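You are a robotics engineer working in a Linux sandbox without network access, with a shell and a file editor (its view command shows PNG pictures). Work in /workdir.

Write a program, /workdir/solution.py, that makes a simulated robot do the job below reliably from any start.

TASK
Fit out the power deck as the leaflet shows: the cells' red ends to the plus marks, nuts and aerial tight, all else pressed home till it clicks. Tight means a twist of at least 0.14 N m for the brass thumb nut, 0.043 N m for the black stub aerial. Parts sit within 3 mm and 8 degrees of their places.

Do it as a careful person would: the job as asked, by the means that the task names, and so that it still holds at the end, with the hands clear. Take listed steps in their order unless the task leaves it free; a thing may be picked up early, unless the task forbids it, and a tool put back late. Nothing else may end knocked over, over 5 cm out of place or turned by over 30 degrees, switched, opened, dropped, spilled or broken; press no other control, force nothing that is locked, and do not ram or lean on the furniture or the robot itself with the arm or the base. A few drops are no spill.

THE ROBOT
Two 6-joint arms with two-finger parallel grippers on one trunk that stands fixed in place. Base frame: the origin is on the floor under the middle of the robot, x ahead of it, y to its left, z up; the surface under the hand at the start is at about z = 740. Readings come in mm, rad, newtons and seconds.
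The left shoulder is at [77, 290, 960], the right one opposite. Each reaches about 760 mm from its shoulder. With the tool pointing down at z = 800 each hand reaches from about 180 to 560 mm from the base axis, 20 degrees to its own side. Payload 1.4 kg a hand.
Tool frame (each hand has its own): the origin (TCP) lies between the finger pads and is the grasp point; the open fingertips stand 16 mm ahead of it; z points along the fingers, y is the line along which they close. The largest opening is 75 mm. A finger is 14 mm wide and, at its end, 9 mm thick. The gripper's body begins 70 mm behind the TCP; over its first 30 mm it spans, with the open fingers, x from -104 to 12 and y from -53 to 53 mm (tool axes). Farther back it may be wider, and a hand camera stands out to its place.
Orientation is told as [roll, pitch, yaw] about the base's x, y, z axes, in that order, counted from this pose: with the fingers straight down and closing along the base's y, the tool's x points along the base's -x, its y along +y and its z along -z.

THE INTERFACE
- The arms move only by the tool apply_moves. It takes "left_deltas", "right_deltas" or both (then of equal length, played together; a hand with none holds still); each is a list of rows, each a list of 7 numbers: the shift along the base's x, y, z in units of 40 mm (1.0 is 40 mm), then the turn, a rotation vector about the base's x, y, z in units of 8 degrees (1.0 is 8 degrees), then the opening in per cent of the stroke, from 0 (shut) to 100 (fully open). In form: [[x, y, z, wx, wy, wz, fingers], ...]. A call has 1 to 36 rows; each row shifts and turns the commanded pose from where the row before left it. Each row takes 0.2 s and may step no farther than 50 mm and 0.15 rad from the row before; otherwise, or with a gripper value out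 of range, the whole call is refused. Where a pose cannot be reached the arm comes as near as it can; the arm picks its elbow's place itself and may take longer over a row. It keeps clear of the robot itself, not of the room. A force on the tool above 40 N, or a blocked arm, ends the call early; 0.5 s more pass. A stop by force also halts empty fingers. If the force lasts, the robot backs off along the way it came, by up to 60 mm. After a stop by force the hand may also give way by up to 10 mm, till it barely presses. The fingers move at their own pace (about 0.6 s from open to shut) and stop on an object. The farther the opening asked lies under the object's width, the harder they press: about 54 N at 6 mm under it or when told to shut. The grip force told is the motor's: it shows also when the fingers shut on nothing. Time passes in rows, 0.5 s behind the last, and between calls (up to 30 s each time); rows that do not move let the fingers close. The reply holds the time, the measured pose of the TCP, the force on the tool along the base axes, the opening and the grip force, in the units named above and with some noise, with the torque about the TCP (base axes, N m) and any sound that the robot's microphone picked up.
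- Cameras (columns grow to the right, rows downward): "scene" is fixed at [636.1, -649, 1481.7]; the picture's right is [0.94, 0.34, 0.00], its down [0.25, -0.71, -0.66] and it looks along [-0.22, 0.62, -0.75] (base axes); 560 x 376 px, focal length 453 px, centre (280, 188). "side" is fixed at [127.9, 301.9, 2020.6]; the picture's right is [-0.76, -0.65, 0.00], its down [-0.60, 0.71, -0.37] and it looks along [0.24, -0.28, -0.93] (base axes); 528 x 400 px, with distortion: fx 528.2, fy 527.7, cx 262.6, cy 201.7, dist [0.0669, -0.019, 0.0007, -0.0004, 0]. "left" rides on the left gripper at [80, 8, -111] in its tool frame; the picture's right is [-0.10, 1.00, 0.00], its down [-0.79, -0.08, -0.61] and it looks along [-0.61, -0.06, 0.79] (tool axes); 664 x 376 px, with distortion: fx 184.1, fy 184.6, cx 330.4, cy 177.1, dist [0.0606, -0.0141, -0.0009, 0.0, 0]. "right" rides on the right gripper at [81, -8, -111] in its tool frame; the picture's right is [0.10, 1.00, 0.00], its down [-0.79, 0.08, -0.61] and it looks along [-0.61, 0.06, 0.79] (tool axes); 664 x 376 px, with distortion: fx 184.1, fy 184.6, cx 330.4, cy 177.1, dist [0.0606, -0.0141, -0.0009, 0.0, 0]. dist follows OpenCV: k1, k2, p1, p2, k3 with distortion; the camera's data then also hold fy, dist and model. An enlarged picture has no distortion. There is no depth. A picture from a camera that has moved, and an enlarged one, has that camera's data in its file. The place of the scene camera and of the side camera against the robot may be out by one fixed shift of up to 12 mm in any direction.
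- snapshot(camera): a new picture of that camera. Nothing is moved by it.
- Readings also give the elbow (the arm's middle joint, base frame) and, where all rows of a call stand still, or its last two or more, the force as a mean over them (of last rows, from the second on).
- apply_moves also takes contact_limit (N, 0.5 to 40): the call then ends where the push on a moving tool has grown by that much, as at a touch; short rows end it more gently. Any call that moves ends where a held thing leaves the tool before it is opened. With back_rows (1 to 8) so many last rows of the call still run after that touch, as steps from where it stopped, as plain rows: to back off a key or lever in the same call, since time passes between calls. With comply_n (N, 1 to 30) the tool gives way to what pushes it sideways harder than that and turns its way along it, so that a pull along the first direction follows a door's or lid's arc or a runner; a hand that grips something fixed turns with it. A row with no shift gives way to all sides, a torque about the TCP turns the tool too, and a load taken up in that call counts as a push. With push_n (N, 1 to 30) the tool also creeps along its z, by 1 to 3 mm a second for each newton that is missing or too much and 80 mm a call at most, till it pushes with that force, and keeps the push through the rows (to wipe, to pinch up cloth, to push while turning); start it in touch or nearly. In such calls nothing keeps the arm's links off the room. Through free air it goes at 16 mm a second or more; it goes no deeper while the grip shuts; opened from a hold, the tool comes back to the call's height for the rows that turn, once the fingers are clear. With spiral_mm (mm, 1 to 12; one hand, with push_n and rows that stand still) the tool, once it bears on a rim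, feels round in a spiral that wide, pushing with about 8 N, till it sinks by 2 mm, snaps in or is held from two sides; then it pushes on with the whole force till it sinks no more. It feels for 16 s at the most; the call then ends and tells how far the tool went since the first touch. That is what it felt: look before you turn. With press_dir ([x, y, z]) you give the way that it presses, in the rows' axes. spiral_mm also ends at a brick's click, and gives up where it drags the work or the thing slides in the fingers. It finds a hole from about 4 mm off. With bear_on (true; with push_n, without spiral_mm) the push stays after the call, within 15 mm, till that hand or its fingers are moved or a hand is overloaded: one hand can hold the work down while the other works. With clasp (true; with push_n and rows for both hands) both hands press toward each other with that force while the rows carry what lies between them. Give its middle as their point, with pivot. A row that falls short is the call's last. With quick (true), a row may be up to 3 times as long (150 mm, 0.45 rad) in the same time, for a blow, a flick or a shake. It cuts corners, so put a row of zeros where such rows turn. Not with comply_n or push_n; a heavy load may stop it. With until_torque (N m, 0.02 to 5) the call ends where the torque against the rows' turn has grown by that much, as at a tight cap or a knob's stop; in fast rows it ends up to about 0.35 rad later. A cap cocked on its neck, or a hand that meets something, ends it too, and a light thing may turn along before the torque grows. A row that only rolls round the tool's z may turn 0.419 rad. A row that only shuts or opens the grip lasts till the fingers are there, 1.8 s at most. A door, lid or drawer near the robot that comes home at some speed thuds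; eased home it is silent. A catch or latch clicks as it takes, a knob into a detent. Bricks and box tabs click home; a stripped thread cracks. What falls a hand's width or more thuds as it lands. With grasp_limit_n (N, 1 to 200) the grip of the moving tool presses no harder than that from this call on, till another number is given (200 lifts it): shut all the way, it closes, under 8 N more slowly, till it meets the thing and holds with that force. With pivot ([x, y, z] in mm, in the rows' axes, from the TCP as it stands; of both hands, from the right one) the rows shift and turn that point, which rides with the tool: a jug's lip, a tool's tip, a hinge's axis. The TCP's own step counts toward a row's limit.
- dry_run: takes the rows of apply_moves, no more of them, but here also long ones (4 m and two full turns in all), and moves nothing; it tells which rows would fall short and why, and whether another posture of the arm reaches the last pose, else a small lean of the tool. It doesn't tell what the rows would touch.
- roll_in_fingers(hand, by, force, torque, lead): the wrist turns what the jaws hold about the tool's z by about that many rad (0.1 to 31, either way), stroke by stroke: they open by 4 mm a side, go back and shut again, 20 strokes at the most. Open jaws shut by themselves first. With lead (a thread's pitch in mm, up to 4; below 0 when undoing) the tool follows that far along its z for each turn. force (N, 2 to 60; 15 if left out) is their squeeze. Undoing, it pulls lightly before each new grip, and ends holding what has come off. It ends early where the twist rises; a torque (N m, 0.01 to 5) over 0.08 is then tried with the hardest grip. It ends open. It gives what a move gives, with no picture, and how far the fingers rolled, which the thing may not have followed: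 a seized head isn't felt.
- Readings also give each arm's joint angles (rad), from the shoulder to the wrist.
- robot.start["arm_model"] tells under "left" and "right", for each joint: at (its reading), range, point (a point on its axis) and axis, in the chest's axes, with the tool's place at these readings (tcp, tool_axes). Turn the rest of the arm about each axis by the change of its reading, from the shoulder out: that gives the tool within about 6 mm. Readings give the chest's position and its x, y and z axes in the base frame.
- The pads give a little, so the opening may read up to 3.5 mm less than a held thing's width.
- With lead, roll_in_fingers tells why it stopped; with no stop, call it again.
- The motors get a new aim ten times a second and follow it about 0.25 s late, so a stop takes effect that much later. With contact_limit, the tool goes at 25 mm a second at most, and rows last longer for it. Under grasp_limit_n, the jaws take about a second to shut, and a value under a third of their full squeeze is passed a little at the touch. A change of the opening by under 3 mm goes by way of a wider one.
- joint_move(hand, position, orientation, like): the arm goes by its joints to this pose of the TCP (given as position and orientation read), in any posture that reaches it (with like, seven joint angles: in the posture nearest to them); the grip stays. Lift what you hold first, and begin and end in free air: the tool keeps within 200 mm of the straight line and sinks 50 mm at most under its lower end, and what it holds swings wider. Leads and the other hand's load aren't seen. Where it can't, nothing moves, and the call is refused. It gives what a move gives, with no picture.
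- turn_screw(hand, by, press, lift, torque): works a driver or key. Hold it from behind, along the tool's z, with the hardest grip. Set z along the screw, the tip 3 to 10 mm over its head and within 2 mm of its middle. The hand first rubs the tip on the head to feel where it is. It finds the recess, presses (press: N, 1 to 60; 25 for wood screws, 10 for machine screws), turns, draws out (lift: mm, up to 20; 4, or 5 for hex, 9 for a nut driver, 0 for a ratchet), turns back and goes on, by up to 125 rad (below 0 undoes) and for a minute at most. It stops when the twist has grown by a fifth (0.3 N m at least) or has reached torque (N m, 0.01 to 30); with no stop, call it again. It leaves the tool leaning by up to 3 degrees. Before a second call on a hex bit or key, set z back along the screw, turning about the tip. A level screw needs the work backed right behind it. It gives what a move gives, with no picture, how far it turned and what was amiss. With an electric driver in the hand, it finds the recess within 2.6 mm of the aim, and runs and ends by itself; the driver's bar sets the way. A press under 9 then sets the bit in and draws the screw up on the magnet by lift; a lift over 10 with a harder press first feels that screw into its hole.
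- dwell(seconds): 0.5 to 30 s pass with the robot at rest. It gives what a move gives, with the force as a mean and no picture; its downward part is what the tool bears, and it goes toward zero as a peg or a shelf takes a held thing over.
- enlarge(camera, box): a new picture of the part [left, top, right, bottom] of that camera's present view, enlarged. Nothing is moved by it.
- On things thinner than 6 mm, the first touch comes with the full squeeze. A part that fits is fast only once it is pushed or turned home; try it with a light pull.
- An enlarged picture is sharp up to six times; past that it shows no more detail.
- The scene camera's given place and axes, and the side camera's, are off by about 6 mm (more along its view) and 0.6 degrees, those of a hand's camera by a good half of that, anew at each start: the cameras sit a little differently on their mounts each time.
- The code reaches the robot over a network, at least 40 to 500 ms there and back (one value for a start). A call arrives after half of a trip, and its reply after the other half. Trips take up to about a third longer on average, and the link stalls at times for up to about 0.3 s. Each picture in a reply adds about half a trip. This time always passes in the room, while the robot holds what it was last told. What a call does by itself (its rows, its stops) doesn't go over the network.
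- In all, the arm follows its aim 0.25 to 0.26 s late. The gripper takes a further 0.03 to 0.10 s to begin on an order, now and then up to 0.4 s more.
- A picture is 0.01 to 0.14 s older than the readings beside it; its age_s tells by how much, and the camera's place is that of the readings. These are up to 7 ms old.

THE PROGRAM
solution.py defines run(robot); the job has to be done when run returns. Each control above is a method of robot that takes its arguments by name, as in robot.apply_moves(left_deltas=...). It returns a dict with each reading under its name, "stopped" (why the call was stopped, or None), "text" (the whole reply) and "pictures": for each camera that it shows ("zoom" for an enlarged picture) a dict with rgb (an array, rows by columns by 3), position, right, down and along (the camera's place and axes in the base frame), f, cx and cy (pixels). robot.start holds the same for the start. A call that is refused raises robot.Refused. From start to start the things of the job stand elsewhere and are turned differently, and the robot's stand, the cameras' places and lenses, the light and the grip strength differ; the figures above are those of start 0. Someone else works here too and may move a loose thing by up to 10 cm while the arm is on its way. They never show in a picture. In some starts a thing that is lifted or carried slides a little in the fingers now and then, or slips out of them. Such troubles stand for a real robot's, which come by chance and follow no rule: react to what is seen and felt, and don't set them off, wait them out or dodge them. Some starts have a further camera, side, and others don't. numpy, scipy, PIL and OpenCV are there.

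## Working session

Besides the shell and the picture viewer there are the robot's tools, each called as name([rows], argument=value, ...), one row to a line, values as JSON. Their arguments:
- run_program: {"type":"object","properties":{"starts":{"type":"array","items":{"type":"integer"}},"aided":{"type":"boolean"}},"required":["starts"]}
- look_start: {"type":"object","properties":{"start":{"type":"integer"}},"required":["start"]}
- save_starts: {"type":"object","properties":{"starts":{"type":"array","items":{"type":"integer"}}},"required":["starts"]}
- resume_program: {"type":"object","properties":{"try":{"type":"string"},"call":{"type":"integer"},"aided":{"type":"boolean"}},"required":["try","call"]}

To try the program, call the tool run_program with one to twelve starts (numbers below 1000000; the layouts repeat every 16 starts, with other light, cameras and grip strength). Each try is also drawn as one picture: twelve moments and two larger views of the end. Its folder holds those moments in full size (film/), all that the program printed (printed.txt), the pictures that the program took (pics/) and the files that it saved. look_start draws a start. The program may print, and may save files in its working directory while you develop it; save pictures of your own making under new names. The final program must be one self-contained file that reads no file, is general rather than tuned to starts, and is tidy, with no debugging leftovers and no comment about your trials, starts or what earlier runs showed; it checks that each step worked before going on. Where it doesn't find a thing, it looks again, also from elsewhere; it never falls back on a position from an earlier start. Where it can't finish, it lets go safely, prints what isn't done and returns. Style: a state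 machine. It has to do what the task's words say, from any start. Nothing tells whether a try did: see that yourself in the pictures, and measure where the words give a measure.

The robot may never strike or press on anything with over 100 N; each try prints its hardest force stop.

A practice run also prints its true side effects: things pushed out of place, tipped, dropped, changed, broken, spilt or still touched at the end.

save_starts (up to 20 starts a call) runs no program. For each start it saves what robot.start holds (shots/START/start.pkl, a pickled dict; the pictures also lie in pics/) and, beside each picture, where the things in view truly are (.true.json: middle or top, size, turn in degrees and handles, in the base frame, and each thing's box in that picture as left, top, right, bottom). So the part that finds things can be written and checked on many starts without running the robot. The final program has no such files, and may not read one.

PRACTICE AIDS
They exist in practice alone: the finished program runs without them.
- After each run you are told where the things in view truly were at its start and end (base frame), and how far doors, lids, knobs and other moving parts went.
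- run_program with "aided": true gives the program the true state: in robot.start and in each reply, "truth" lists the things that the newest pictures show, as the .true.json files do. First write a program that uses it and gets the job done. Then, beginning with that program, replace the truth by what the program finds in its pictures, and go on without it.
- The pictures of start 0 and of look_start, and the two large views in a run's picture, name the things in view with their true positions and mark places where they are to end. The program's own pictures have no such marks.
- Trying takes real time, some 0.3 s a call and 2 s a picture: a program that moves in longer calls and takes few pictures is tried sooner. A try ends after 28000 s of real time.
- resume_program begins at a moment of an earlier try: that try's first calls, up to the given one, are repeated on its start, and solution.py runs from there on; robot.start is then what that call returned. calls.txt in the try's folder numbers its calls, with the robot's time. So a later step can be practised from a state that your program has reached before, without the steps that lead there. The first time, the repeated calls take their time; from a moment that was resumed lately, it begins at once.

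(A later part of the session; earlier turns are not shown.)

```bash
cd /workdir; cat src/f_arm.py
```

```text
# ---------------------------------------------------------------------------
# The arms. The motors' readings are some degrees off, so each arm learns its
# own errors from its pictures of the deck; all other code uses true poses.
# ---------------------------------------------------------------------------

class ArmModel:
    """Where the tool and its camera truly are at given joint readings."""

    FOOT, OFFSET, SAG, PLAY, MOUNT = slice(0, 6), slice(6, 12), slice(12, 16), slice(16, 22), slice(22, 28)
    SPREAD = np.r_[25, 25, 12, 1 * DEG, 1 * DEG, 3 * DEG, [2 * DEG] * 6, [1.5 * DEG] * 4,
                   [0.08 * DEG] * 6, 3, 3, 6, [0.35 * DEG] * 3]

    def __init__(self, kinematics, told_mount):
        self.kinematics, self.told_mount = kinematics, told_mount
        self.errors = np.zeros(len(self.SPREAD))
        self.covariance = np.diag(self.SPREAD ** 2)
        self.sightings = []

    @property
    def foot(self):
        at = pose(self.kinematics.points[0])
        return at @ twist(self.errors[self.FOOT]) @ inv(at)

    @property
    def mount(self):
        """The camera's pose in the tool's frame."""
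        return self.told_mount @ twist(self.errors[self.MOUNT])

    def loads(self, q):
        """About what torque the arm's own weight puts on joints 2 to 5."""
        tool, points, axes = self.kinematics.frames(q)
        weights = np.array([1, 1, 0.6, 1]) / 1000
        middles = np.array([(points[1] + points[2]) / 2, (points[2] + points[3]) / 2, points[4], apply(tool, [0, 0, -100])])
        return np.array([axes[j] @ np.cross(weights[j - 1:] @ (middles[j - 1:] - points[j]), [0, 0, -1]) for j in range(1, 5)])

    def bend(self, q, sense):
        return self.errors[self.OFFSET] + self.errors[self.PLAY] * sense + np.r_[0, self.errors[self.SAG] * self.loads(q), 0]

    def tool(self, q, sense):
        return self.foot @ self.kinematics.forward(q + self.bend(q, sense))

    def joints(self, tool, sense):
        """The readings at which the tool is truly at this pose; None if it is out of reach."""
        true = self.kinematics.inverse(inv(self.foot) @ tool)
        return None if true is None else true - self.bend(true - self.bend(true, sense), sense)

    def margin(self, tool):
        """How far the nearest joint is from its end at this pose; negative if out of reach or too near the trunk."""
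        tool = inv(self.foot) @ tool
        true = self.kinematics.inverse(tool)
        if true is None:
            return -1.0
        x, y, z = apply(tool, gripper(20).corners).T
        foot = np.abs(self.kinematics.foot)
        if ((x < foot[0] + 105) & (z < 885) & (np.abs(y) < 420)).any() or np.hypot(x - foot[0], np.abs(y) - foot[1]).min() < 70:
            return -1.0
        return self.kinematics.margin(true - self.errors[self.OFFSET])

    def predict(self, q, sense, where):
        """A thing's pose in the camera's frame and its derivative by the errors; q is None for the tool's own fingers."""
        slopes = np.zeros((6, len(self.SPREAD)))
        if q is None:
            seen = inv(self.mount) @ where
        else:
            tool, points, axes = self.kinematics.frames(q + self.bend(q, sense))
            camera = self.foot @ tool @ self.mount
            seen, points, axes = inv(camera) @ where, apply(self.foot, points), axes @ self.foot[:3, :3].T
            joints = np.vstack([np.cross(axes, where[:3, 3] - points).T, axes.T])
            slopes[:, self.FOOT] = motion_at(where[:3, 3] - points[0])
            slopes[:, self.OFFSET], slopes[:, self.PLAY] = joints, joints * sense
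            slopes[:, self.SAG] = joints[:, 1:5] * self.loads(q)
            slopes = np.kron(np.eye(2), camera[:3, :3].T) @ slopes
        slopes[:, self.MOUNT] = motion_at(seen[:3, 3])
        return seen, -slopes

    def learn(self, q, sense, where, seen, covariance):
        """Take in that a thing at `where` showed at `seen`, and solve for the errors again."""
        self.sightings.append((q, sense, where, seen, np.linalg.inv(covariance)))
        for width in (1e4, 100, 15) if len(self.sightings) < 12 else (15,):
            information, pull = np.diag(self.SPREAD ** -2), -self.errors / self.SPREAD ** 2
            for q, sense, where, seen, weight in self.sightings:
                expected, slopes = self.predict(q, sense, where)
                miss = difference(expected, seen)
                weighted = slopes.T @ weight / (1 + miss @ weight @ miss / width)
                information, pull = information + weighted @ slopes, pull + weighted @ miss
            self.covariance = np.linalg.inv(information)
            self.errors = self.errors + self.covariance @ pull


class Blocked(Exception):
    """An arm did not get where it was sent."""


class Dropped(Exception):
    """A hand lost what it held."""


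class Hand:
    """One arm with its gripper and camera.

    `aim` is the commanded pose, `sense` the side of its play that each joint lies on, and `drift` what the last
    picture showed of an error that the model does not explain.
    """

    STROKE = 75.0
    STIFFNESS = 1.5    # newtons for each mm that the commanded pose lies beyond a touch
    WRIST_STIFFNESS = 5.5
    GIVE = 0.16        # mm for each newton that the arm bends unseen by its motors

    def __init__(self, robot, side):
        self.robot, self.side = robot, side
        self.kinematics = Kinematics(robot.start, side)
        self.lens = robot.start['pictures'][side]
        self.q, self.sense, self.drift = np.array(robot.start[side + '_joint angles'])[JOINTS], np.zeros(6), np.zeros(3)
        self.opening, self.balance, self.held, self.clicks = self.STROKE, np.ones(3), None, 0
        self.note(robot.start)
        self.aim = self.reading
        self.model = ArmModel(self.kinematics, inv(self.reading) @ Picture(self.lens).told)

    def note(self, reply, corners=()):
        """Take in a reply; `corners` are joint readings that the arm has passed on its way."""
        self.gap, self.torque = reply[self.side + '_finger_gap'], np.array(reply[self.side + '_wrist_torque'])
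        self.force = np.array(reply.get(self.side + '_mean force', reply[self.side + '_contact_force']))
        self.reading = tool_pose(reply[self.side + '_position'], reply[self.side + '_orientation'])
        self.clicks += any(sound in reply.get('heard', '') for sound in ('snap', 'click'))
        self.reply = reply  # dev
        now = self.kinematics.inverse(self.reading)
        for q in (*corners, np.array(reply[self.side + '_joint angles'])[JOINTS] if now is None else now):
            self.q, self.sense = q, np.clip(self.sense + (q - self.q) / (0.1 * DEG), -1, 1)

    @property
    def tool(self):
        return shifted(self.model.tool(self.q, self.sense), self.drift)

    @property
    def camera(self):
        return self.tool @ self.model.mount

    @property
    def lag(self):
        """The shift and turn by which the commanded pose lies beyond the tool."""
        return (difference(self.reading, self.aim).reshape(2, 3) @ self.model.foot[:3, :3].T).ravel()

    @property
    def wrist_lag(self):
        """How far the last joint stays behind a clockwise turn."""
        return self.kinematics.axes[5, 2] * (self.q[5] - self.kinematics.inverse(self.aim)[5])

    @property
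    def calibrated(self):
        return len(self.model.sightings) > 4

    @property
    def home(self):
        """A pose out of the way of the work and of the other arm."""
        side = np.sign(self.kinematics.foot[1])
        return self.model.foot @ pose(self.kinematics.foot + [165, side * 130, 1000], rot_z(side * 0.5) @ TOOL_DOWN)

    def play(self, steps, corners=(), **options):
        """Send steps of the commanded pose, in mm and rad along the axes of the readings."""
        percent = float(np.clip(100 * self.opening / self.STROKE, 0, 100))
        for first in range(0, len(steps), 36):
            batch = steps[first:first + 36]
            rows = [[*(step[:3] / 40).tolist(), *(step[3:] / (8 * DEG)).tolist(), percent] for step in batch]
            reply = self.robot.apply_moves(**{self.side + '_deltas': rows}, **options)
            self.note(reply, [q for row, q in corners if first <= row < first + 36])
            self.aim, why = functools.reduce(moved, batch, self.aim), reply['stopped'] or ''
            if why or 'heard' in reply: log('   said', why[:90], reply.get('heard', ''))  # dev
            if why and 'shut on nothing' not in why:
                self.aim = self.reading
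                if 'left the tool' not in why:
                    raise Blocked(why)
            if self.held and self.gap < self.held.width - 5 or 'left the tool' in why:
                raise Dropped('a part slipped out of the fingers')

    def joints(self, tool):
        q = self.model.joints(shifted(tool, -self.drift), self.sense)
        if q is None:
            raise Blocked('a pose is out of reach')
        return q

    def follow(self, joints, corners=(), **options):
        """Play a path given as joint readings, from where the arm is."""
        poses, steps = [self.aim] + [self.kinematics.forward(q) for q in joints], []
        for step in (difference(a, b) for a, b in zip(poses, poses[1:])):
            parts = math.ceil(max(norm(step[:3]) / 49, norm(step[3:]) / 0.148, 0.1))
            steps += [step / parts] * parts
        self.play(steps, corners, **options)

    def line(self, target, pace=10.0, **options):
        """Move straight to a pose, by about `pace` mm a row, easing in and out."""
        start = moved(self.tool, self.lag)
        way, bend = difference(start, target), np.abs(self.joints(target) - self.joints(start))[:4].max()
        rows = math.ceil(1.2 * max(norm(way[:3]), 100 * norm(way[3:]), 220 * bend, 0.1) / pace)
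        self.follow([self.joints(moved(start, way * share)) for share in eased(rows)], **options)

    def path(self, targets):
        """Joint readings, row by row, that lead through these poses and ease in and out at each; and the corners."""
        path, corners = [self.q], []
        for target in targets:
            start, end = path[-1], self.joints(target)
            rows = math.ceil(1.5 * max(self.kinematics.length(start, end), np.abs(end - start)[:3].max() / 0.16)) + 1
            corners.append((len(path) - 1, start))
            path += [start + (end - start) * share for share in eased(rows)]
        return path[1:], corners

    def swing(self, *targets):
        """Move through free air, by the joints."""
        self.drift = np.zeros(3)
        self.follow(*self.path(targets))
        lag, miss = difference(self.aim, self.reading), difference(self.tool, targets[-1])
        if norm(miss[:3]) > 15 or norm(miss[3:]) > 5 * DEG:
            raise Blocked('the arm fell short')
        self.aim = moved(self.aim, 0.2 * lag)

    def shift(self, by, **options):
        """Shift the commanded pose, whatever the arm has done so far."""
        self.line(shifted(moved(self.tool, self.lag), by), **options)

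    def settle(self, target, within=0.5):
        """Move straight to a pose, and make up for what the joints' friction leaves undone."""
        self.line(target)
        for _ in range(2):
            miss = difference(self.tool, target)[:3]
            if norm(miss[:2]) < within and abs(miss[2]) < 2:
                break
            self.shift(0.5 * miss)

    def advance(self, target, way=DOWN, step=3.0):
        """Go along a line to a pose in short steps, or till the tool meets something. Tells whether it met something."""
        for _ in range(40):
            before = self.tool
            miss = difference(before, target)[:3]
            ahead = miss @ way
            if ahead < 0.6:
                break
            stride = min(step, ahead)
            self.shift(way * stride + 0.4 * (miss - ahead * way))
            if self.lag[:3] @ way > 2.6 and difference(before, self.tool)[:3] @ way < 0.5 * stride + 0.1:
                return True
        return False

    def bear(self, force, **options):
        """Lean straight down, on what the tool touches, with so many newtons."""
        self.shift(DOWN * (force / self.STIFFNESS + self.lag[2]), **options)

    def stir(self, radius):
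        """Bear down lightly and go round in a spiral, out and back, so that what is held finds its hole."""
        shares = np.linspace(0, 1, 36)
        reach, angles = radius * np.minimum(shares / 0.7, (1 - shares) / 0.3), 7 * radius * shares
        start = shifted(moved(self.tool, self.lag), DOWN * (2.5 + self.lag[2]))
        self.follow([self.joints(shifted(start, [r * math.cos(a), r * math.sin(a), 0])) for r, a in zip(reach, angles)])

    def press(self, most):
        """Push down ever harder, up to so many newtons or till something clicks. Tells whether it clicked."""
        clicks = self.clicks
        for _ in range(24):
            if self.clicks > clicks or self.force[2] > most:
                break
            self.shift(DOWN * 2.2)
            log('    push', self.tool[2, 3] - DECK_Z, self.force, self.lag[:3], self.gap)  # dev
        return self.clicks > clicks

    def grip(self, opening, squeeze=200):
        self.opening = opening
        self.play([np.zeros(6)], grasp_limit_n=squeeze)

    def look(self, point, width):
        """An enlarged picture from this hand's camera, centred on a point and about so many mm wide there."""
        lens = self.lens
        matrix = np.array([[lens['f'], 0, lens['cx']], [0, lens.get('fy', lens['f']), lens['cy']], [0, 0, 1]])
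        seen = apply(inv(self.camera), [point])
        middle = cv2.projectPoints(seen, np.zeros(3), np.zeros(3), matrix, np.array(lens.get('dist', [0.0] * 5)))[0].ravel()
        size = np.array(lens['rgb'].shape[1::-1])
        half = size / np.clip(size[0] / lens['f'] * norm(seen) / width, 1.2, 6) / 2
        middle = np.clip(middle, half, size - half)
        reply = self.robot.enlarge(camera=self.side, box=[*(middle - half).tolist(), *(middle + half).tolist()])
        return Picture(reply['pictures']['zoom'], self.balance)

    def blockers(self):
        """What of the hand itself is in its camera's way."""
        return [(hand_in_view(round(self.gap)), inv(self.model.mount), 1.0)]

    def bulk(self):
        """The shape of the hand with what it holds, in the tool's frame."""
        shape = gripper(round(max(self.gap, self.opening)))
        return Shape(shape.solids + [self.held.kind.bounds.placed(self.held.pose)], 50) if self.held else shape

    def sight(self, picture, shape, where, blockers=(), on_tool=False):
        """Match a shape whose true pose is known, and learn the arm's errors from it. Tells whether it matched."""
        q, common = (None, ([0.15, 0.3, 1.0], 0.5)) if on_tool else (self.q, (0.25, 0.08))
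        guess, slopes = self.model.predict(q, self.sense, where)
        covariance = slopes @ self.model.covariance @ slopes.T + np.linalg.inv(spread(guess, 0.7, 0.2))
        fit = locate(picture, shape, guess, covariance, blockers, good=0.7)
        log('sight', self, fit, guess)  # dev
        if fit.score < (0.55 if apart(guess, fit.pose) < 4 else 0.68) or fit.count < (60 if on_tool else 150):
            return False
        drift = np.diag([0.0 if on_tool else 0.6 ** 2] * 3 + [0] * 3)
        doubt = fit.doubt(*common) + drift
        self.model.learn(q, self.sense, where, fit.pose, doubt)
        miss = difference(self.model.predict(q, self.sense, where)[0], fit.pose)
        self.drift = -self.camera[:3, :3] @ (drift @ np.linalg.solve(doubt, miss))[:3]
        return True
```

```bash
cd /workdir; cat src/g_find.py src/h_bench.py src/i_move.py
```

```text
# ---------------------------------------------------------------------------
# Finding things
# ---------------------------------------------------------------------------

SURE = 0.55
ON_TABLE = np.linalg.inv(spread(np.eye(4), [4, 4, 3], [2.5, 2.5, 8]))


class Thing:
    """Something on the bench: its pose, the covariance of that, and how well it matched when last seen."""

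    def __init__(self, kind, where, covariance=ON_TABLE, quality=1.0):
        self.kind, self.pose, self.covariance, self.quality = kind, where, covariance, quality
        self.examined = False

    @property
    def middle(self):
        return apply(self.pose, self.kind.middle)

    def near(self, other, margin=0.0):
        return norm(other.middle - self.middle) < other.kind.radius + self.kind.radius + margin

    def settled(self):
        """The thing set level, if it is all but level in one of its postures."""
        up = self.pose[2, :3]
        rest = max((posture.rest[2, :3] for posture in self.kind.postures), key=lambda other: other @ up)
        if rest @ up < math.cos(6 * DEG) and self.kind is not CELL:
            return self
        turn = rot(np.cross(rest, up))
        turn = self.pose[:3, :3] @ (turn @ rot(np.cross(rest, turn.T @ up)))
        return Thing(self.kind, pose(self.middle - turn @ self.kind.middle, turn), self.covariance, self.quality)

    def flipped(self):
        """The thing turned end for end where it lies."""
        return Thing(self.kind, turned_about(self.middle, rot_z(math.pi)) @ self.pose, self.covariance, self.quality)

    def blocker(self, camera, margin=0.5):
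        return self.kind.shape, inv(camera) @ self.pose, margin


class Load(Thing):
    """A part between the fingers, with its pose in the tool's frame."""

    def __init__(self, kind, where, width):
        super().__init__(kind, where)
        self.width = width

    @property
    def tilt(self):
        """The angle between the fingers and the way in which the part goes in."""
        return math.acos(np.clip(-self.pose[2, 2], -1, 1))


class Match:
    """A thing fitted to a view near where it was thought to be; with `search`, anywhere that its covariance allows."""

    def __init__(self, view, thing, blockers=(), search=False):
        shape, picture, axes = thing.kind.shape, view.picture, np.kron(np.eye(2), view.camera[:3, :3])
        blockers = view.blockers + list(blockers)
        guess, covariance = inv(view.camera) @ thing.pose, axes.T @ thing.covariance @ axes
        information = np.linalg.inv(covariance)
        self.fit = fit = (locate(picture, shape, guess, covariance, blockers) if search else
                          Fit(picture, shape, guess, guess, information, blockers, (8, 5, 3), 300))
        self.thing = Thing(thing.kind, view.camera @ fit.pose, thing.covariance, 0.0)
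        self.agreement = self.likeness = 0.0
        if fit.count < 30:
            return
        self.thing.covariance = axes @ np.linalg.inv(np.linalg.inv(fit.doubt(0.4, 0.5)) + information) @ axes.T
        surface, solids = shape.surface_from(inv(fit.pose)[:3, 3], 150)
        pixels, shown = picture.pixels(apply(fit.pose, surface)), view.at(view.free, apply(self.thing.pose, surface))
        colours = view.cues.likeness(shape.colours[solids], picture.sample(pixels[None])[0])
        self.agreement = fit.score ** 1.5 * min(1, 0.2 + colours[shown].sum() / max(shown.sum(), 1))
        self.inside, self.around = view.masks(shape, fit.pose)
        if len(self.around):
            solid = min(1.0, 1.35 - view.bare.flat[self.inside].mean())
            self.likeness = self.agreement * picture.contains(pixels, 14).mean() * shown.mean() ** 0.5 * solid

    def rate(self, explained):
        """The quality of the match: a thing also has to end where its shape does."""
        if self.likeness:
            self.thing.quality = self.likeness * min(1.0, explained.flat[self.around].mean() + 0.05) ** 2
        return self.thing.quality


class View:
    """A picture of the bench from a known place, with masks of what is free to see and of the bare table."""

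    def __init__(self, picture, camera, deck, blockers):
        self.picture, self.camera, self.blockers = picture, camera, blockers
        self.cues = Cues(picture, 2, 16, blockers)
        self.free = ~picture.covered(blockers)
        red, green, blue = np.moveaxis(cv2.medianBlur(picture.rgb.clip(0, 255).astype(np.uint8), 7).astype(np.float32), 2, 0)
        light = red + green + blue + 1
        warmth, plain = (red - blue) / light, np.abs(green / light - 0.33) < 0.04
        table_or_mat = plain & (((warmth > 0.08) & (warmth < 0.28)) | ((warmth < -0.13) & (warmth > -0.45)))
        light /= np.median(light[table_or_mat]) if table_or_mat.mean() > 0.02 else 350
        pixels = np.mgrid[:picture.size[1], :picture.size[0]][::-1].transpose(1, 2, 0)
        in_front = apply(inv(deck), ground(picture, camera, pixels))[..., 1] < 220
        bare = (table_or_mat & (light > 0.45)) | (plain & (np.abs(warmth) < 0.13) & (light > 1.05) & in_front)
        _, labels, sizes, _ = cv2.connectedComponentsWithStats(bare.astype(np.uint8), connectivity=4)
        self.bare = bare & (sizes[labels, cv2.CC_STAT_AREA] > 2500)
        self.explained = self.bare | ~self.free

    def at(self, mask, points, border=0):
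        """A mask's values where these points show; false outside the picture."""
        pixels = np.round(self.picture.pixels(apply(inv(self.camera), points))).astype(int)
        x, y = np.moveaxis(np.clip(pixels, 0, self.picture.size - 1), -1, 0)
        return self.picture.contains(pixels, border) & mask[y, x]

    def masks(self, shape, where):
        """The pixels of a shape and those of a narrow band round it, as flat indices."""
        inside = self.picture.covered([(shape, where, 0)]).astype(np.uint8)
        inner, outer = (cv2.dilate(inside, np.ones((2 * round(mm * self.picture.f / where[2, 3]) + 1,) * 2)) for mm in (2, 5))
        return np.flatnonzero(inside), np.flatnonzero(outer > inner)

    def explain(self, thing):
        self.explained |= self.picture.covered([thing.blocker(self.camera, 2.5)])

    def candidates(self, postures):
        """Rough matches of (kind, posture) pairs wherever the picture shows something not yet explained."""
        picture, found = self.picture, []
        step = self.cues.shrink * (2 * self.cues.reach + 1)
        busy = cv2.blur((~self.explained).astype(np.float32), (step + 10, step + 10))
        for pixel in np.mgrid[step // 2:picture.size[0]:step, step // 3:picture.size[1]:step].reshape(2, -1).T:
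            if busy[pixel[1], pixel[0]] < 0.01 or norm(ground(picture, self.camera, pixel) - self.camera[:3, 3]) > 800:
                continue
            for kind, posture in postures:
                score, where = posture.match(self.cues, self.camera, pixel)
                if score > 0.13:
                    found.append(Thing(kind, where, ON_TABLE, score))
        kept = []
        for thing in sorted(found, key=lambda thing: -thing.quality):
            rivals = [other for other in kept if norm(other.middle - thing.middle) < 0.8 * other.kind.radius]
            if not any(other.kind is thing.kind or other.quality > 3.5 * thing.quality for other in rivals):
                _, around = self.masks(thing.kind.shape, inv(self.camera) @ thing.pose)
                if len(around) and self.explained.flat[around].mean() > (0.1 if thing.quality > 0.35 else 0.45):
                    kept.append(thing)
        return kept

    def find(self, postures):
        """The things that the picture shows, each pixel going to the best match."""
        matches, found = [Match(self, thing) for thing in self.candidates(postures)], []
        taken = np.zeros(self.free.size, bool)
        while matches:
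            best = max(matches, key=lambda match: match.rate(self.explained))
            if best.thing.quality < 0.3:
                break
            found.append(best.thing)
            if best.thing.quality > 0.5:
                self.explain(best.thing)
            taken[best.inside] |= best.thing.kind is not STAND
            matches = [m for m in matches if m is not best and m.likeness and taken[m.inside].mean() < 0.4]
        return found


# ---------------------------------------------------------------------------
# What is known of the bench
# ---------------------------------------------------------------------------

class Obstacles:
    """Points on the things that are known, and on top of whatever may stand where the table was not seen."""

    def __init__(self, known, unknown):
        self.clouds = known, unknown

    def clearance(self, shape, where, within=16):
        """How far a shape keeps from the known and from the unknown."""
        corners, into, distances = apply(where, shape.corners), inv(where), []
        for cloud in self.clouds:
            cloud = cloud[cloud[:, 2] > corners[:, 2].min() - within]
            cloud = cloud[((cloud > corners.min(0) - within) & (cloud < corners.max(0) + within)).all(1)]
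            distances.append(shape.distance(apply(into, cloud)).min(initial=within) if len(cloud) else within)
        return np.array(distances)


class Bench:
    """The deck with what is fitted to it, the loose things round it, and a map of how high all else may stand."""

    STEP, MIDDLE = 5.0, np.array([124, 72])

    def __init__(self, deck):
        self.deck, self.assembly, self.fitted, self.things = deck, DECK.shape, [], []
        x, y = (np.indices((248, 196)) - self.MIDDLE[:, None, None]) * self.STEP
        self.places = apply(deck, np.stack([x, y, np.full_like(x, TABLE_Z - DECK_Z)], -1))
        self.ceiling = np.where(y > 200, 400.0, np.where(np.abs(x) > 330, 120.0, 70.0))
        self.seen = (np.abs(x) < 136) & (np.abs(y) < 62)
        self.ceiling[self.seen] = 0

    def set_fitted(self, fitted):
        """Note what now sits on the deck, as things in the deck's frame."""
        self.fitted = fitted
        self.assembly = Shape(DECK.shape.solids + [s.placed(part.pose) for part in fitted for s in part.kind.shape.solids])

    def loose_count(self, kind):
        wanted = sum(other is kind for step in LEAFLET for other, _ in step)
        return (wanted or 1) - sum(part.kind is kind for part in self.fitted)

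    def loose(self, kind):
        """The best sightings of a kind, as many as there can be."""
        return sorted((t for t in self.things if t.kind is kind), key=lambda t: -t.quality)[:self.loose_count(kind)]

    def obstacles(self, without=None):
        known = [apply(self.deck, self.assembly.cloud)]
        known += [apply(t.pose, t.kind.shape.cloud) for t in self.things if t is not without]
        unknown = ndimage.binary_opening(self.ceiling > 0, np.ones((3, 3)))
        heights = np.minimum(self.ceiling, 2.5 * self.STEP * ndimage.distance_transform_edt(unknown))
        sparse = (np.indices(heights.shape) % 2 == 0).all(0)
        tops = (self.places + heights[..., None] * [0, 0, 1])[unknown & (sparse | (heights < 60))]
        return Obstacles(np.vstack(known), tops)

    def rest(self, thing, eye):
        """Slide a thing along the line of sight to where it rests: on the table, the cells' stand or the deck."""
        low = thing.kind.lowest(thing.pose) - TABLE_Z
        ray = (thing.middle - eye) / (thing.middle - eye)[2]
        thing.pose = shifted(thing.pose, ray * (10 * (thing.kind is BOARD and low > 5) - low))
        supports = [(self.assembly, self.deck)] + [(STAND_BASE, stand.pose) for stand in self.loose(STAND) if stand is not thing]
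        for _ in range(45 * (thing.kind is not STAND)):
            points = apply(thing.pose, thing.kind.shape.cloud[::3])
            if all(shape.distance(apply(inv(where), points)).min() > -1.2 for shape, where in supports):
                break
            thing.pose = shifted(thing.pose, ray)

    def view(self, hand, point, width, deck_hides=True):
        """A picture from a hand's camera, placed by the deck if enough of that shows."""
        picture, blockers = hand.look(point, width), hand.blockers()
        held = [hand.held.blocker(hand.model.mount, 3)] if hand.held else []
        sighted = hand.sight(picture, self.assembly, self.deck, blockers + held)
        if deck_hides:
            blockers += held + [(self.assembly, inv(hand.camera) @ self.deck, 1.0)]
        return View(picture, hand.camera, self.deck, blockers), sighted

    def observe(self, hand, point, postures):
        """Look at the bench round a point, and bring the list of things and the map up to date."""
        view, _ = self.view(hand, point, 430)
        for thing in self.loose(STAND):
            if thing.quality > SURE:
                view.explain(thing)
                postures = [(kind, posture) for kind, posture in postures if kind is not STAND]
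        found, sought = view.find(postures), {kind for kind, _ in postures}
        for old in list(self.things):
            twins = [new for new in found if new.kind is old.kind and norm(new.middle - old.middle) < 8 + 0.5 * old.kind.radius]
            points = apply(old.pose, old.kind.shape.cloud[::8])
            in_full = view.at(view.free, points, 20).mean() > 0.9
            if twins and not in_full and twins[0].quality < old.quality:
                found.remove(twins[0])
            elif twins or view.at(view.bare, points).mean() > 0.6 or (in_full and old.kind in sought):
                self.things.remove(old)
        for thing in found:
            thing.examined = norm(thing.middle - point) < 30
        self.things += found
        for thing in sorted(found, key=lambda thing: thing.kind is not STAND):
            self.rest(thing, view.camera[:3, 3])
        for thing in self.things:
            if thing.kind is BOARD:
                view.explain(Thing(REST, shifted(thing.pose, [0, 0, -10])))
        clear = view.explained & view.free
        for height in (0, 10, 25, 50, 90, 150):
            self.ceiling = np.where(view.at(clear, self.places + [0, 0, height]), np.minimum(self.ceiling, height), self.ceiling)
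        self.seen |= view.at(view.free, self.places, 30) | view.at(clear, self.places)
        log('observe', hand.side, apply(inv(self.deck), point), [(t.kind.name, round(float(t.quality), 2)) for t in found])  # dev


# ---------------------------------------------------------------------------
# Getting about: safe ways for a hand, and good places to look from
# ---------------------------------------------------------------------------

def lifted(hand, tool, rise, pull):
    """A pose raised and drawn in toward the arm's foot."""
    outward = np.r_[(tool[:3, 3] - hand.model.foot[:3, :3] @ hand.kinematics.foot)[:2], 0]
    return shifted(tool, [0, 0, rise] - unit(outward) * np.clip(norm(outward) - 330, 0, pull))


def room_at(hand, obstacles, shape, tool):
    """How far a hand keeps from everything, the table included."""
    return min(*obstacles.clearance(shape, tool), apply(tool, shape.corners)[:, 2].min() - TABLE_Z)


def route(hand, obstacles, target):
    """The poses by way of which a hand best gets to a target."""
    start, shape, ways = hand.tool, hand.bulk(), []
    rooms = [room_at(hand, obstacles, shape, tool) for tool in (start, target)]
    for rise, pull, by_home in ((0, 0, 0), (45, 0, 0), (90, 0, 0), (60, 60, 0), (130, 130, 0), (60, 0, 1), (110, 110, 1)):
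        ends = [lifted(hand, tool, max(0, min(rise, TABLE_Z + 90 + rise - tool[2, 3])), pull) for tool in (start, target)]
        way = [tool for tool, near in zip(ends, (start, target)) if norm(tool - near) > 5 and hand.model.margin(tool) > 0]
        way[len(way) // 2:len(way) // 2] = [hand.home] * by_home
        shortfall = 0.0
        for q in hand.path(way + [target])[0]:
            tool = hand.model.tool(q, hand.sense)
            away = [apart(tool, end) for end in (start, target)]
            wanted = min(15, *(room + 0.3 * distance - 1 for room, distance in zip(rooms, away)))
            shortfall += max(0, wanted - room_at(hand, obstacles, shape, tool)) + 20 * (hand.model.margin(tool) < 0 < min(away) - 30)
        ways.append((shortfall, way + [target]))
        if shortfall == 0:
            break
    log('route', hand.side, [round(s) for s, _ in ways])  # dev
    return min(ways, key=lambda way: way[0])[1]


def viewpoint(hand, obstacles, point, slant=0.0):
    """The tool's pose for a good look down at a point, and a measure of how coarse that look is."""
    foot, mount, options = hand.kinematics.foot, hand.model.mount, []
    for back, side, height in itertools.product((-60, 0, 60, 120, 200, 300, 400), (0, -130, 130), (290, 370, 460)):
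        outward = unit(np.r_[(point - foot)[:2], 0])
        eye = point - outward * back + np.cross([0, 0, side], outward) + [0, 0, height]
        facing = rot_z(math.atan2(*(eye - foot)[1::-1]))
        sight = (point - eye) @ facing
        tilt = np.clip(math.atan2(sight[0], -sight[2]) - 12 * DEG, -25 * DEG, 50 * DEG)
        turn = facing @ rot_y(-tilt) @ rot_z(slant) @ TOOL_DOWN
        if -10 * DEG < math.atan2(-(sight @ facing.T @ turn)[0], (sight @ facing.T @ turn)[2]) < 24 * DEG:
            options.append((norm(sight) ** 2 / height - 1.2 * slant * side, pose(eye - turn @ mount[:3, 3], turn)))
    for coarseness, tool in sorted(options, key=lambda option: option[0]):
        if hand.model.margin(tool) > 0.08 and room_at(hand, obstacles, gripper(12), tool) > 15:
            return coarseness, tool
    return math.inf, None


def calibration_poses(hand, bench):
    """Safe and varied poses of the tool from which its camera has the deck in view."""
    chance, obstacles, poses = np.random.default_rng(0), bench.obstacles(), []
    corners = apply(bench.deck, [(x, y, 0) for x in (-90, 90) for y in (-40, 40)])
    body = hand.blockers()[0][0]
    for _ in range(6000):
        azimuth, radius, height, tilt, lean, roll = chance.uniform([-1.6, 200, 830, -0.2, -0.45, -1.8], [1.6, 560, 990, 0.8, 0.45, 1.8])
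        tool = pose(hand.kinematics.foot, rot_z(azimuth)) @ pose([radius, 0, height], rot_y(-tilt) @ rot_x(lean) @ rot_z(roll) @ TOOL_DOWN)
        camera = tool @ hand.model.mount
        seen = apply(inv(camera), corners)
        eye = apply(inv(bench.deck), camera[:3, 3])
        if ((np.abs(seen[:, :2]) < seen[:, 2:] * [1.2, 0.8]).all() and norm(eye[:2]) < 1.2 * eye[2] and norm(eye) < 520
                and not body.hides(apply(inv(tool), corners), hand.model.mount[:3, 3], 4).any()
                and hand.model.margin(tool) > 0.15 and room_at(hand, obstacles, gripper(12), shifted(tool, [0, 0, -15])) > 15):
            poses.append(tool)
            if len(poses) == 120:
                break
    return poses


def information_gain(hand, deck, tool):
    """How much a sighting of the deck from this pose would tell of the arm's errors."""
    seen, slopes = hand.model.predict(hand.joints(tool), np.zeros(6), deck)
    far = norm(seen[:3, 3]) / 300
    weight = spread(seen, [0.5 * far, 0.5 * far, 0.8 * far], [0.35 * far, 0.25 * far, 0.15 * far])
    return np.linalg.slogdet(np.eye(6) + weight @ slopes @ hand.model.covariance @ slopes.T)[1]
```

```bash
cd /workdir; cat src/j_plan.py
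```

```text
# ---------------------------------------------------------------------------
# Planning: which hand takes a part, and how; and where it is put down on the way, if it must be
# ---------------------------------------------------------------------------

RELEASE_PLAY = 2.5
SLANTS = np.radians([(3.75 * k, lean) for k in range(-48, 48) for lean in ((0,) if k % 2 else (0, -8, 8, -15, 15))
                     if k % 2 == 0 or 8 < abs(k) < 16])


class Grasp:
    """The tool's pose in a part's frame as the fingers close, and once the part has settled between them."""

    def __init__(self, tool, held, width, opening, tilt, spare, cost):
        self.tool, self.held, self.width, self.opening = tool, held, width, opening
        self.tilt, self.spare, self.cost = tilt, spare, cost


def place_pads(kind, pinch, turn, opening, up):
    """Where the tool, turned so, best lies on a pinch: its place, the room left under its tips, and a cost."""
    axis, middle, size = pinch
    grid = np.insert(np.mgrid[-3:4, -3:4].reshape(2, -1).T / 7, axis, 0, axis=1) * size
    half = np.eye(3)[axis] * size / 2 * (kind is not CELL)
    faces = np.array([grid + half, grid - half]) @ turn
    offsets = np.array([(x, 0, z) for x in np.arange(-9, 9.1, 1.5) for z in np.arange(2, 20, 0.5)])
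    x, _, z = np.moveaxis(faces + offsets[:, None, None], -1, 0)
    covered = (np.abs(x) < 7) & (z < 16)
    face = size.prod() / size[axis]
    share = np.minimum(1, covered.mean(2).min(1) * face / min(face, 120))
    off_middle = np.linalg.norm(covered.sum(1) @ grid[:, :2] / np.maximum(covered.sum((1, 2)), 1)[:, None], axis=1)
    places = middle - offsets @ turn.T
    tips = np.vstack([solid.rings.reshape(-1, 3) for solid in gripper(opening).solids[0:4:3]]) @ turn.T
    spare = places @ up + (tips @ up).min() - kind.lowest(pose(turn=np.array([up] * 3)))
    if turn[2, 2] < 0:
        spare = np.minimum(spare, places[:, 2] + tips[:, 2].min() - kind.floor)
    costs = 3 * (1 - share) ** 2 + 0.03 * off_middle ** 2 + 0.15 * np.maximum(0, 2.5 - spare) + 0.002 * (offsets[:, 0] ** 2 + 16 - offsets[:, 2])
    costs[(spare < 0.7) | (share < 0.15)] = np.inf
    best = costs.argmin()
    return places[best], spare[best], costs[best]


@functools.lru_cache(None)
def grasps(kind, up):
    """The ways to grip a part whose own axes have `up` pointing away from the table."""
    up, found = unit(up), []
    for rank, pinch in enumerate(kind.pinches):
        axis, middle, size = pinch
        for sign, (tilt, lean) in itertools.product((1, -1), SLANTS):
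            closing = sign * np.eye(3)[axis]
            square = rot(closing * tilt) @ np.c_[np.cross(closing, [0, 0, -1]), closing, [0, 0, -1]]
            turn = square @ rot_x(lean)
            if turn[:, 2] @ up > -0.5 or abs(turn[:, 1] @ up) > 0.4 or (lean and not kind.fold):
                continue
            for play, penalty in ((5.5, 0), (3, 0.5)):
                opening = round(size[axis] * math.cos(lean) + size[2] * abs(math.sin(lean)) + 2 * play)
                place, spare, cost = place_pads(kind, pinch, turn, opening, up)
                tool = pose(place, turn)
                if cost < math.inf and gripper(opening).distance(apply(inv(tool), kind.shape.cloud[::2])).min() > 0.2:
                    held = pose(middle + square @ turn.T @ (place - middle), square)
                    cost += penalty + 0.2 * rank + (lean / ((14 if kind is CELL else 8) * DEG)) ** 2
                    found.append(Grasp(tool, held, size[axis], opening, abs(tilt), spare, cost))
    return sorted(found, key=lambda grasp: grasp.cost)


def grasps_at(kind, where):
    """Every (grasp, pose of the part) for a part that lies so; a round part may be thought of as turned."""
    poses = [where @ symmetry for symmetry in kind.symmetries[:12]] if not kind.fold else [where]
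    return [(grasp, other) for other in poses for grasp in grasps(kind, tuple(np.round(other[2, :3] * 25).astype(int)))]


UPRIGHT_FUSE = 12 * DEG


def hinge(tool):
    """The point of a fuse about which it turns between the pads, for this pose of the tool in its frame."""
    face = np.array([(x, 0, z) for x in np.linspace(-2.5, 2.5, 6) for z in np.linspace(7.5, 19, 12)])
    x, _, z = apply(inv(tool), face).T
    return np.average(face, axis=0, weights=((np.abs(x) < 7) & (z < 16)) + 1e-3) + [0, 0, 1]


def slant_of(tool):
    """By how much the fingers lean across a fuse: positive where they point to its +x."""
    return math.atan2(tool[0, 2], -tool[2, 2])


def pivoted(tool, by):
    """The tool's pose in a fuse's frame once that has turned so far toward the fingers' line."""
    return turned_about(hinge(tool), rot_y(by * np.sign(slant_of(tool)))) @ tool


class Stroke:
    """A push of a fuse's blades against a wall. It leans by `lean` as they touch, and swings about their tips."""

    def __init__(self, wall, lean, tool):
        self.wall, self.lean = wall, lean
        self.angle = min(abs(slant_of(tool)), lean + 10 * DEG)
        facing = wall @ pose(turn=rot_z(0 if slant_of(tool) > 0 else math.pi))
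        self.tools = [facing @ pose(turn=rot_y((lean - by) * np.sign(slant_of(tool)))) @ pivoted(tool, by)
                      for by in np.linspace(0, self.angle, 7)]
        self.after = pivoted(tool, self.angle)


class Move:
    """One hand takes a part, thought of as lying at `start`, and brings it to `goal`: a seat or a place on the table."""

    def __init__(self, cost, hand=None, grasp=None, start=None, goal=None, seat=None):
        self.cost, self.hand, self.grasp, self.start, self.goal, self.seat = cost, hand, grasp, start, goal, seat


class Planner:
    """Weighs the ways to bring a thing to one of some seats.

    `mishaps` are (hand, tool pose) that did not work out. The open fingers keep `least_room` mm from what is known.
    """

    STAGING = 3.0

    def __init__(self, bench, hands, thing, seats, mishaps, least_room=0.3):
        self.bench, self.hands, self.thing, self.kind, self.seats = bench, hands, thing, thing.kind, seats
        self.mishaps, self.least_room = mishaps, least_room
        self.obstacles, self.known_costs = bench.obstacles(without=thing), {}

    def cost(self, hand, tool, opening):
        """How awkward it is to have the tool at this pose."""
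        key = hand, opening, np.round(tool * 50).astype(int).tobytes()
        if key not in self.known_costs:
            self.known_costs[key] = math.inf
            shape = gripper(opening)
            heights = apply(tool, shape.corners)[:, 2] - TABLE_Z
            body = heights[shape.corners[:, 2] < -20].min()
            margin = min(hand.model.margin(tool), 0.3) if body > 3 and heights.min() > -3 else -1
            if margin > 0.04 and hand.model.margin(shifted(tool, [0, 0, 35])) > 0.02:
                known, unknown = self.obstacles.clearance(shape, tool, 12)
                if known > self.least_room:
                    cost = 2 * max(0, 1 - margin / 0.25) ** 2 + 3 * max(0, 1 - known / 4) ** 2
                    cost += 3 * (1 - unknown / 12) ** 2 + 2 * max(0, 1 - body / 15) ** 2
                    cost += sum(2.5 * math.exp(-apart(tool, other) / 40) for whose, other in self.mishaps if whose is hand)
                    self.known_costs[key] = cost
        return self.known_costs[key]

    def stroke(self, hand, tool):
        """The cost of standing up a fuse that is held so, and the best stroke to begin with."""
        best, clamped = (math.inf, None), any(part.kind is CLAMP for part in self.bench.fitted)
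        for lean in np.radians([25, 15, 35, 45]):
            model = Stroke(np.eye(4), lean, tool)
            extra = (lean / (45 * DEG)) ** 2 + 1.5 * (abs(slant_of(model.after)) / (25 * DEG)) ** 2
            for wall in (self.bench.deck @ wall for wall in WALLS if clamped or wall[2, 3] < 0):
                cost = extra + self.cost(hand, wall @ model.tools[0], 18) if extra < best[0] else math.inf
                if cost < best[0]:
                    cost += self.cost(hand, shifted(wall @ model.tools[-1], -2 * wall[:3, 0]), 18)
                    best = min(best, (cost, Stroke(wall, lean, tool)), key=lambda option: option[0])
        return best

    def seating(self, hand, grasp):
        """The cost, the part's pose and the seat of the best way to seat a part held so."""
        held, tilt, flat = grasp.held, grasp.tilt, self.kind in FUSES and grasp.tilt > UPRIGHT_FUSE
        if tilt > (95 if flat else 60 if self.kind.fold else 7) * DEG:
            return math.inf, None, None
        if flat:
            held, tilt = pivoted(held, abs(slant_of(held))), 0.0
        opening, extra = round(grasp.width + 2 * RELEASE_PLAY), (tilt / (25 * DEG)) ** 2
        goals = [(self.bench.deck @ pose(seat) @ symmetry, seat) for seat in self.seats for symmetry in self.kind.symmetries]
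        cost, goal, seat = min(((self.cost(hand, goal @ held, opening) + extra + self.strain(hand, goal @ held), goal, seat)
                                for goal, seat in goals), key=lambda option: option[0])
        if flat: cost += BIAS(grasp)  # dev
        return cost + (self.stroke(hand, grasp.held)[0] if flat and cost < math.inf else 0), goal, seat

    def strain(self, hand, tool):
        """A part that is screwed on wants the wrist near the middle of its range, and room to turn it."""
        q = hand.model.joints(tool, np.zeros(6)) if self.kind.tight else None
        if q is None:
            return 0.0
        return 0.3 * q[5] ** 2 + 0.5 * sum(hand.model.margin(tool @ pose(turn=rot_z(roll))) < 0.1 for roll in (-1.5, -0.8, 0.8, 1.5))

    def picks(self):
        """Every way to take up the part, cheapest first."""
        moves = [Move(grasp.cost + self.cost(hand, start @ grasp.tool, grasp.opening), hand, grasp, start)
                 for grasp, start in grasps_at(self.kind, self.thing.pose) for hand in self.hands]
        return sorted((move for move in moves if move.cost < math.inf), key=lambda move: move.cost)

    def direct(self, picks):
        best = Move(math.inf)
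        for pick in picks:
            if pick.cost >= best.cost:
                break
            cost, goal, seat = self.seating(pick.hand, pick.grasp)
            if pick.cost + cost < best.cost:
                best = Move(pick.cost + cost, pick.hand, pick.grasp, pick.start, goal, seat)
        return best

    def free_spots(self):
        """Poses on the table, spread round the deck, where there is room to put the part down; and how cramped each is."""
        bench = self.bench
        taken = bench.ceiling > 0
        cells = np.round(apply(inv(bench.deck), self.obstacles.clouds[0])[:, :2] / bench.STEP).astype(int) + bench.MIDDLE
        taken[tuple(np.clip(cells, 0, np.array(taken.shape) - 1).T)] = True
        room = ndimage.distance_transform_edt(~ndimage.binary_closing(ndimage.binary_opening(taken, np.ones((2, 2))))) * bench.STEP
        room -= norm(np.ptp(apply(self.thing.pose, self.kind.shape.corners), axis=0)[:2]) / 2
        worth = np.minimum(room, 40) - 0.08 * np.linalg.norm(bench.places - bench.deck[:3, 3], axis=2)
        worth[(room < 6) | (bench.places[..., 0] < 230)] = -np.inf
        spots = []
        while len(spots) < 14 and worth.max() > -np.inf:
            best = np.unravel_index(worth.argmax(), worth.shape)
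            spots.append((bench.places[best], max(0, 1 - room[best] / 25)))
            worth[np.linalg.norm(bench.places - bench.places[best], axis=2) < 55] = -np.inf
        return [(pose(spot, rot_z(k * math.pi / 6)), cramped) for spot, cramped in spots for k in range(12)]

    def putting(self, pick, goal):
        """The cost of putting the part down so."""
        tool = goal @ pick.grasp.held
        if tool[2, 2] > -0.45 or apply(tool, gripper(20).corners)[:, 2].min() < TABLE_Z + 0.3:
            return math.inf
        return self.cost(pick.hand, tool, round(pick.grasp.width + 2 * RELEASE_PLAY) + 2)

    def staged(self, picks, posture, onward, limit=math.inf):
        """The first move of the best plan that puts the part down in a posture and grips it anew at an `onward` cost."""
        best, firsts = Move(limit), {}
        for pick in picks:
            if (posture.rest @ pick.grasp.held)[2, 2] < -0.45:
                firsts.setdefault((pick.hand, np.round(pick.grasp.held[:3, :3], 2).tobytes()), pick)
        seconds = [(grasp.cost + onward(hand, grasp), hand, grasp, start)
                   for grasp, start in grasps_at(self.kind, posture.rest) if firsts and grasp.cost < 3.5 for hand in self.hands]
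        seconds = sorted((second for second in seconds if second[0] < math.inf), key=lambda second: second[0])[:60]
        for place, cramped in self.free_spots if seconds else ():
            base, then = self.STAGING + cramped, math.inf
            for cost, hand, grasp, start in seconds:
                if cost >= then or base + picks[0].cost + cost >= best.cost:
                    break
                then = min(then, cost + self.cost(hand, place @ start @ grasp.tool, grasp.opening))
            for pick in firsts.values():
                if base + then + pick.cost >= best.cost:
                    break
                cost = base + then + pick.cost + self.putting(pick, place @ posture.rest)
                if cost < best.cost:
                    best = Move(cost, pick.hand, pick.grasp, pick.start, place @ posture.rest)
        return best

    def first_move(self, picks, reluctance=0.0):
        """The first move of the best plan, or None; `reluctance` counts against putting the part down."""
        moves = [self.direct(picks)]
        if picks and moves[0].cost > picks[0].cost + self.STAGING + reluctance:
            moves.append(self.staged(picks, self.kind.at_rest, lambda *way: self.seating(*way)[0], moves[0].cost - reluctance))
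        if not any(move.hand for move in moves):
            # A part that lies on its back is first laid on its side.
            moves = [self.staged(picks, posture, lambda _, grasp: (grasp.tilt / (40 * DEG)) ** 8)
                     for posture in self.kind.postures if self.thing.pose[2, 2] + 0.3 < posture.rest[2, 2] < 0.9]
        return min((move for move in moves if move.hand), key=lambda move: move.cost, default=None)

    def riddance(self, picks):
        """A move that only puts the part down somewhere free, as near to one of its postures as can be; or None."""
        best = Move(math.inf)
        for pick in picks[:10]:
            hanging = self.kind.posture(TOOL_DOWN @ pick.grasp.held[:3, :3].T)
            for rank, posture in enumerate([*self.kind.postures, hanging]):
                for place, cramped in self.free_spots:
                    cost = pick.cost + cramped + 3 * min(rank, 1) + 3 * (posture is hanging)
                    cost += self.putting(pick, place @ posture.rest) if cost < best.cost else 0
                    if cost < best.cost:
                        best = Move(cost, pick.hand, pick.grasp, pick.start, place @ posture.rest)
        return best if best.hand else None
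```

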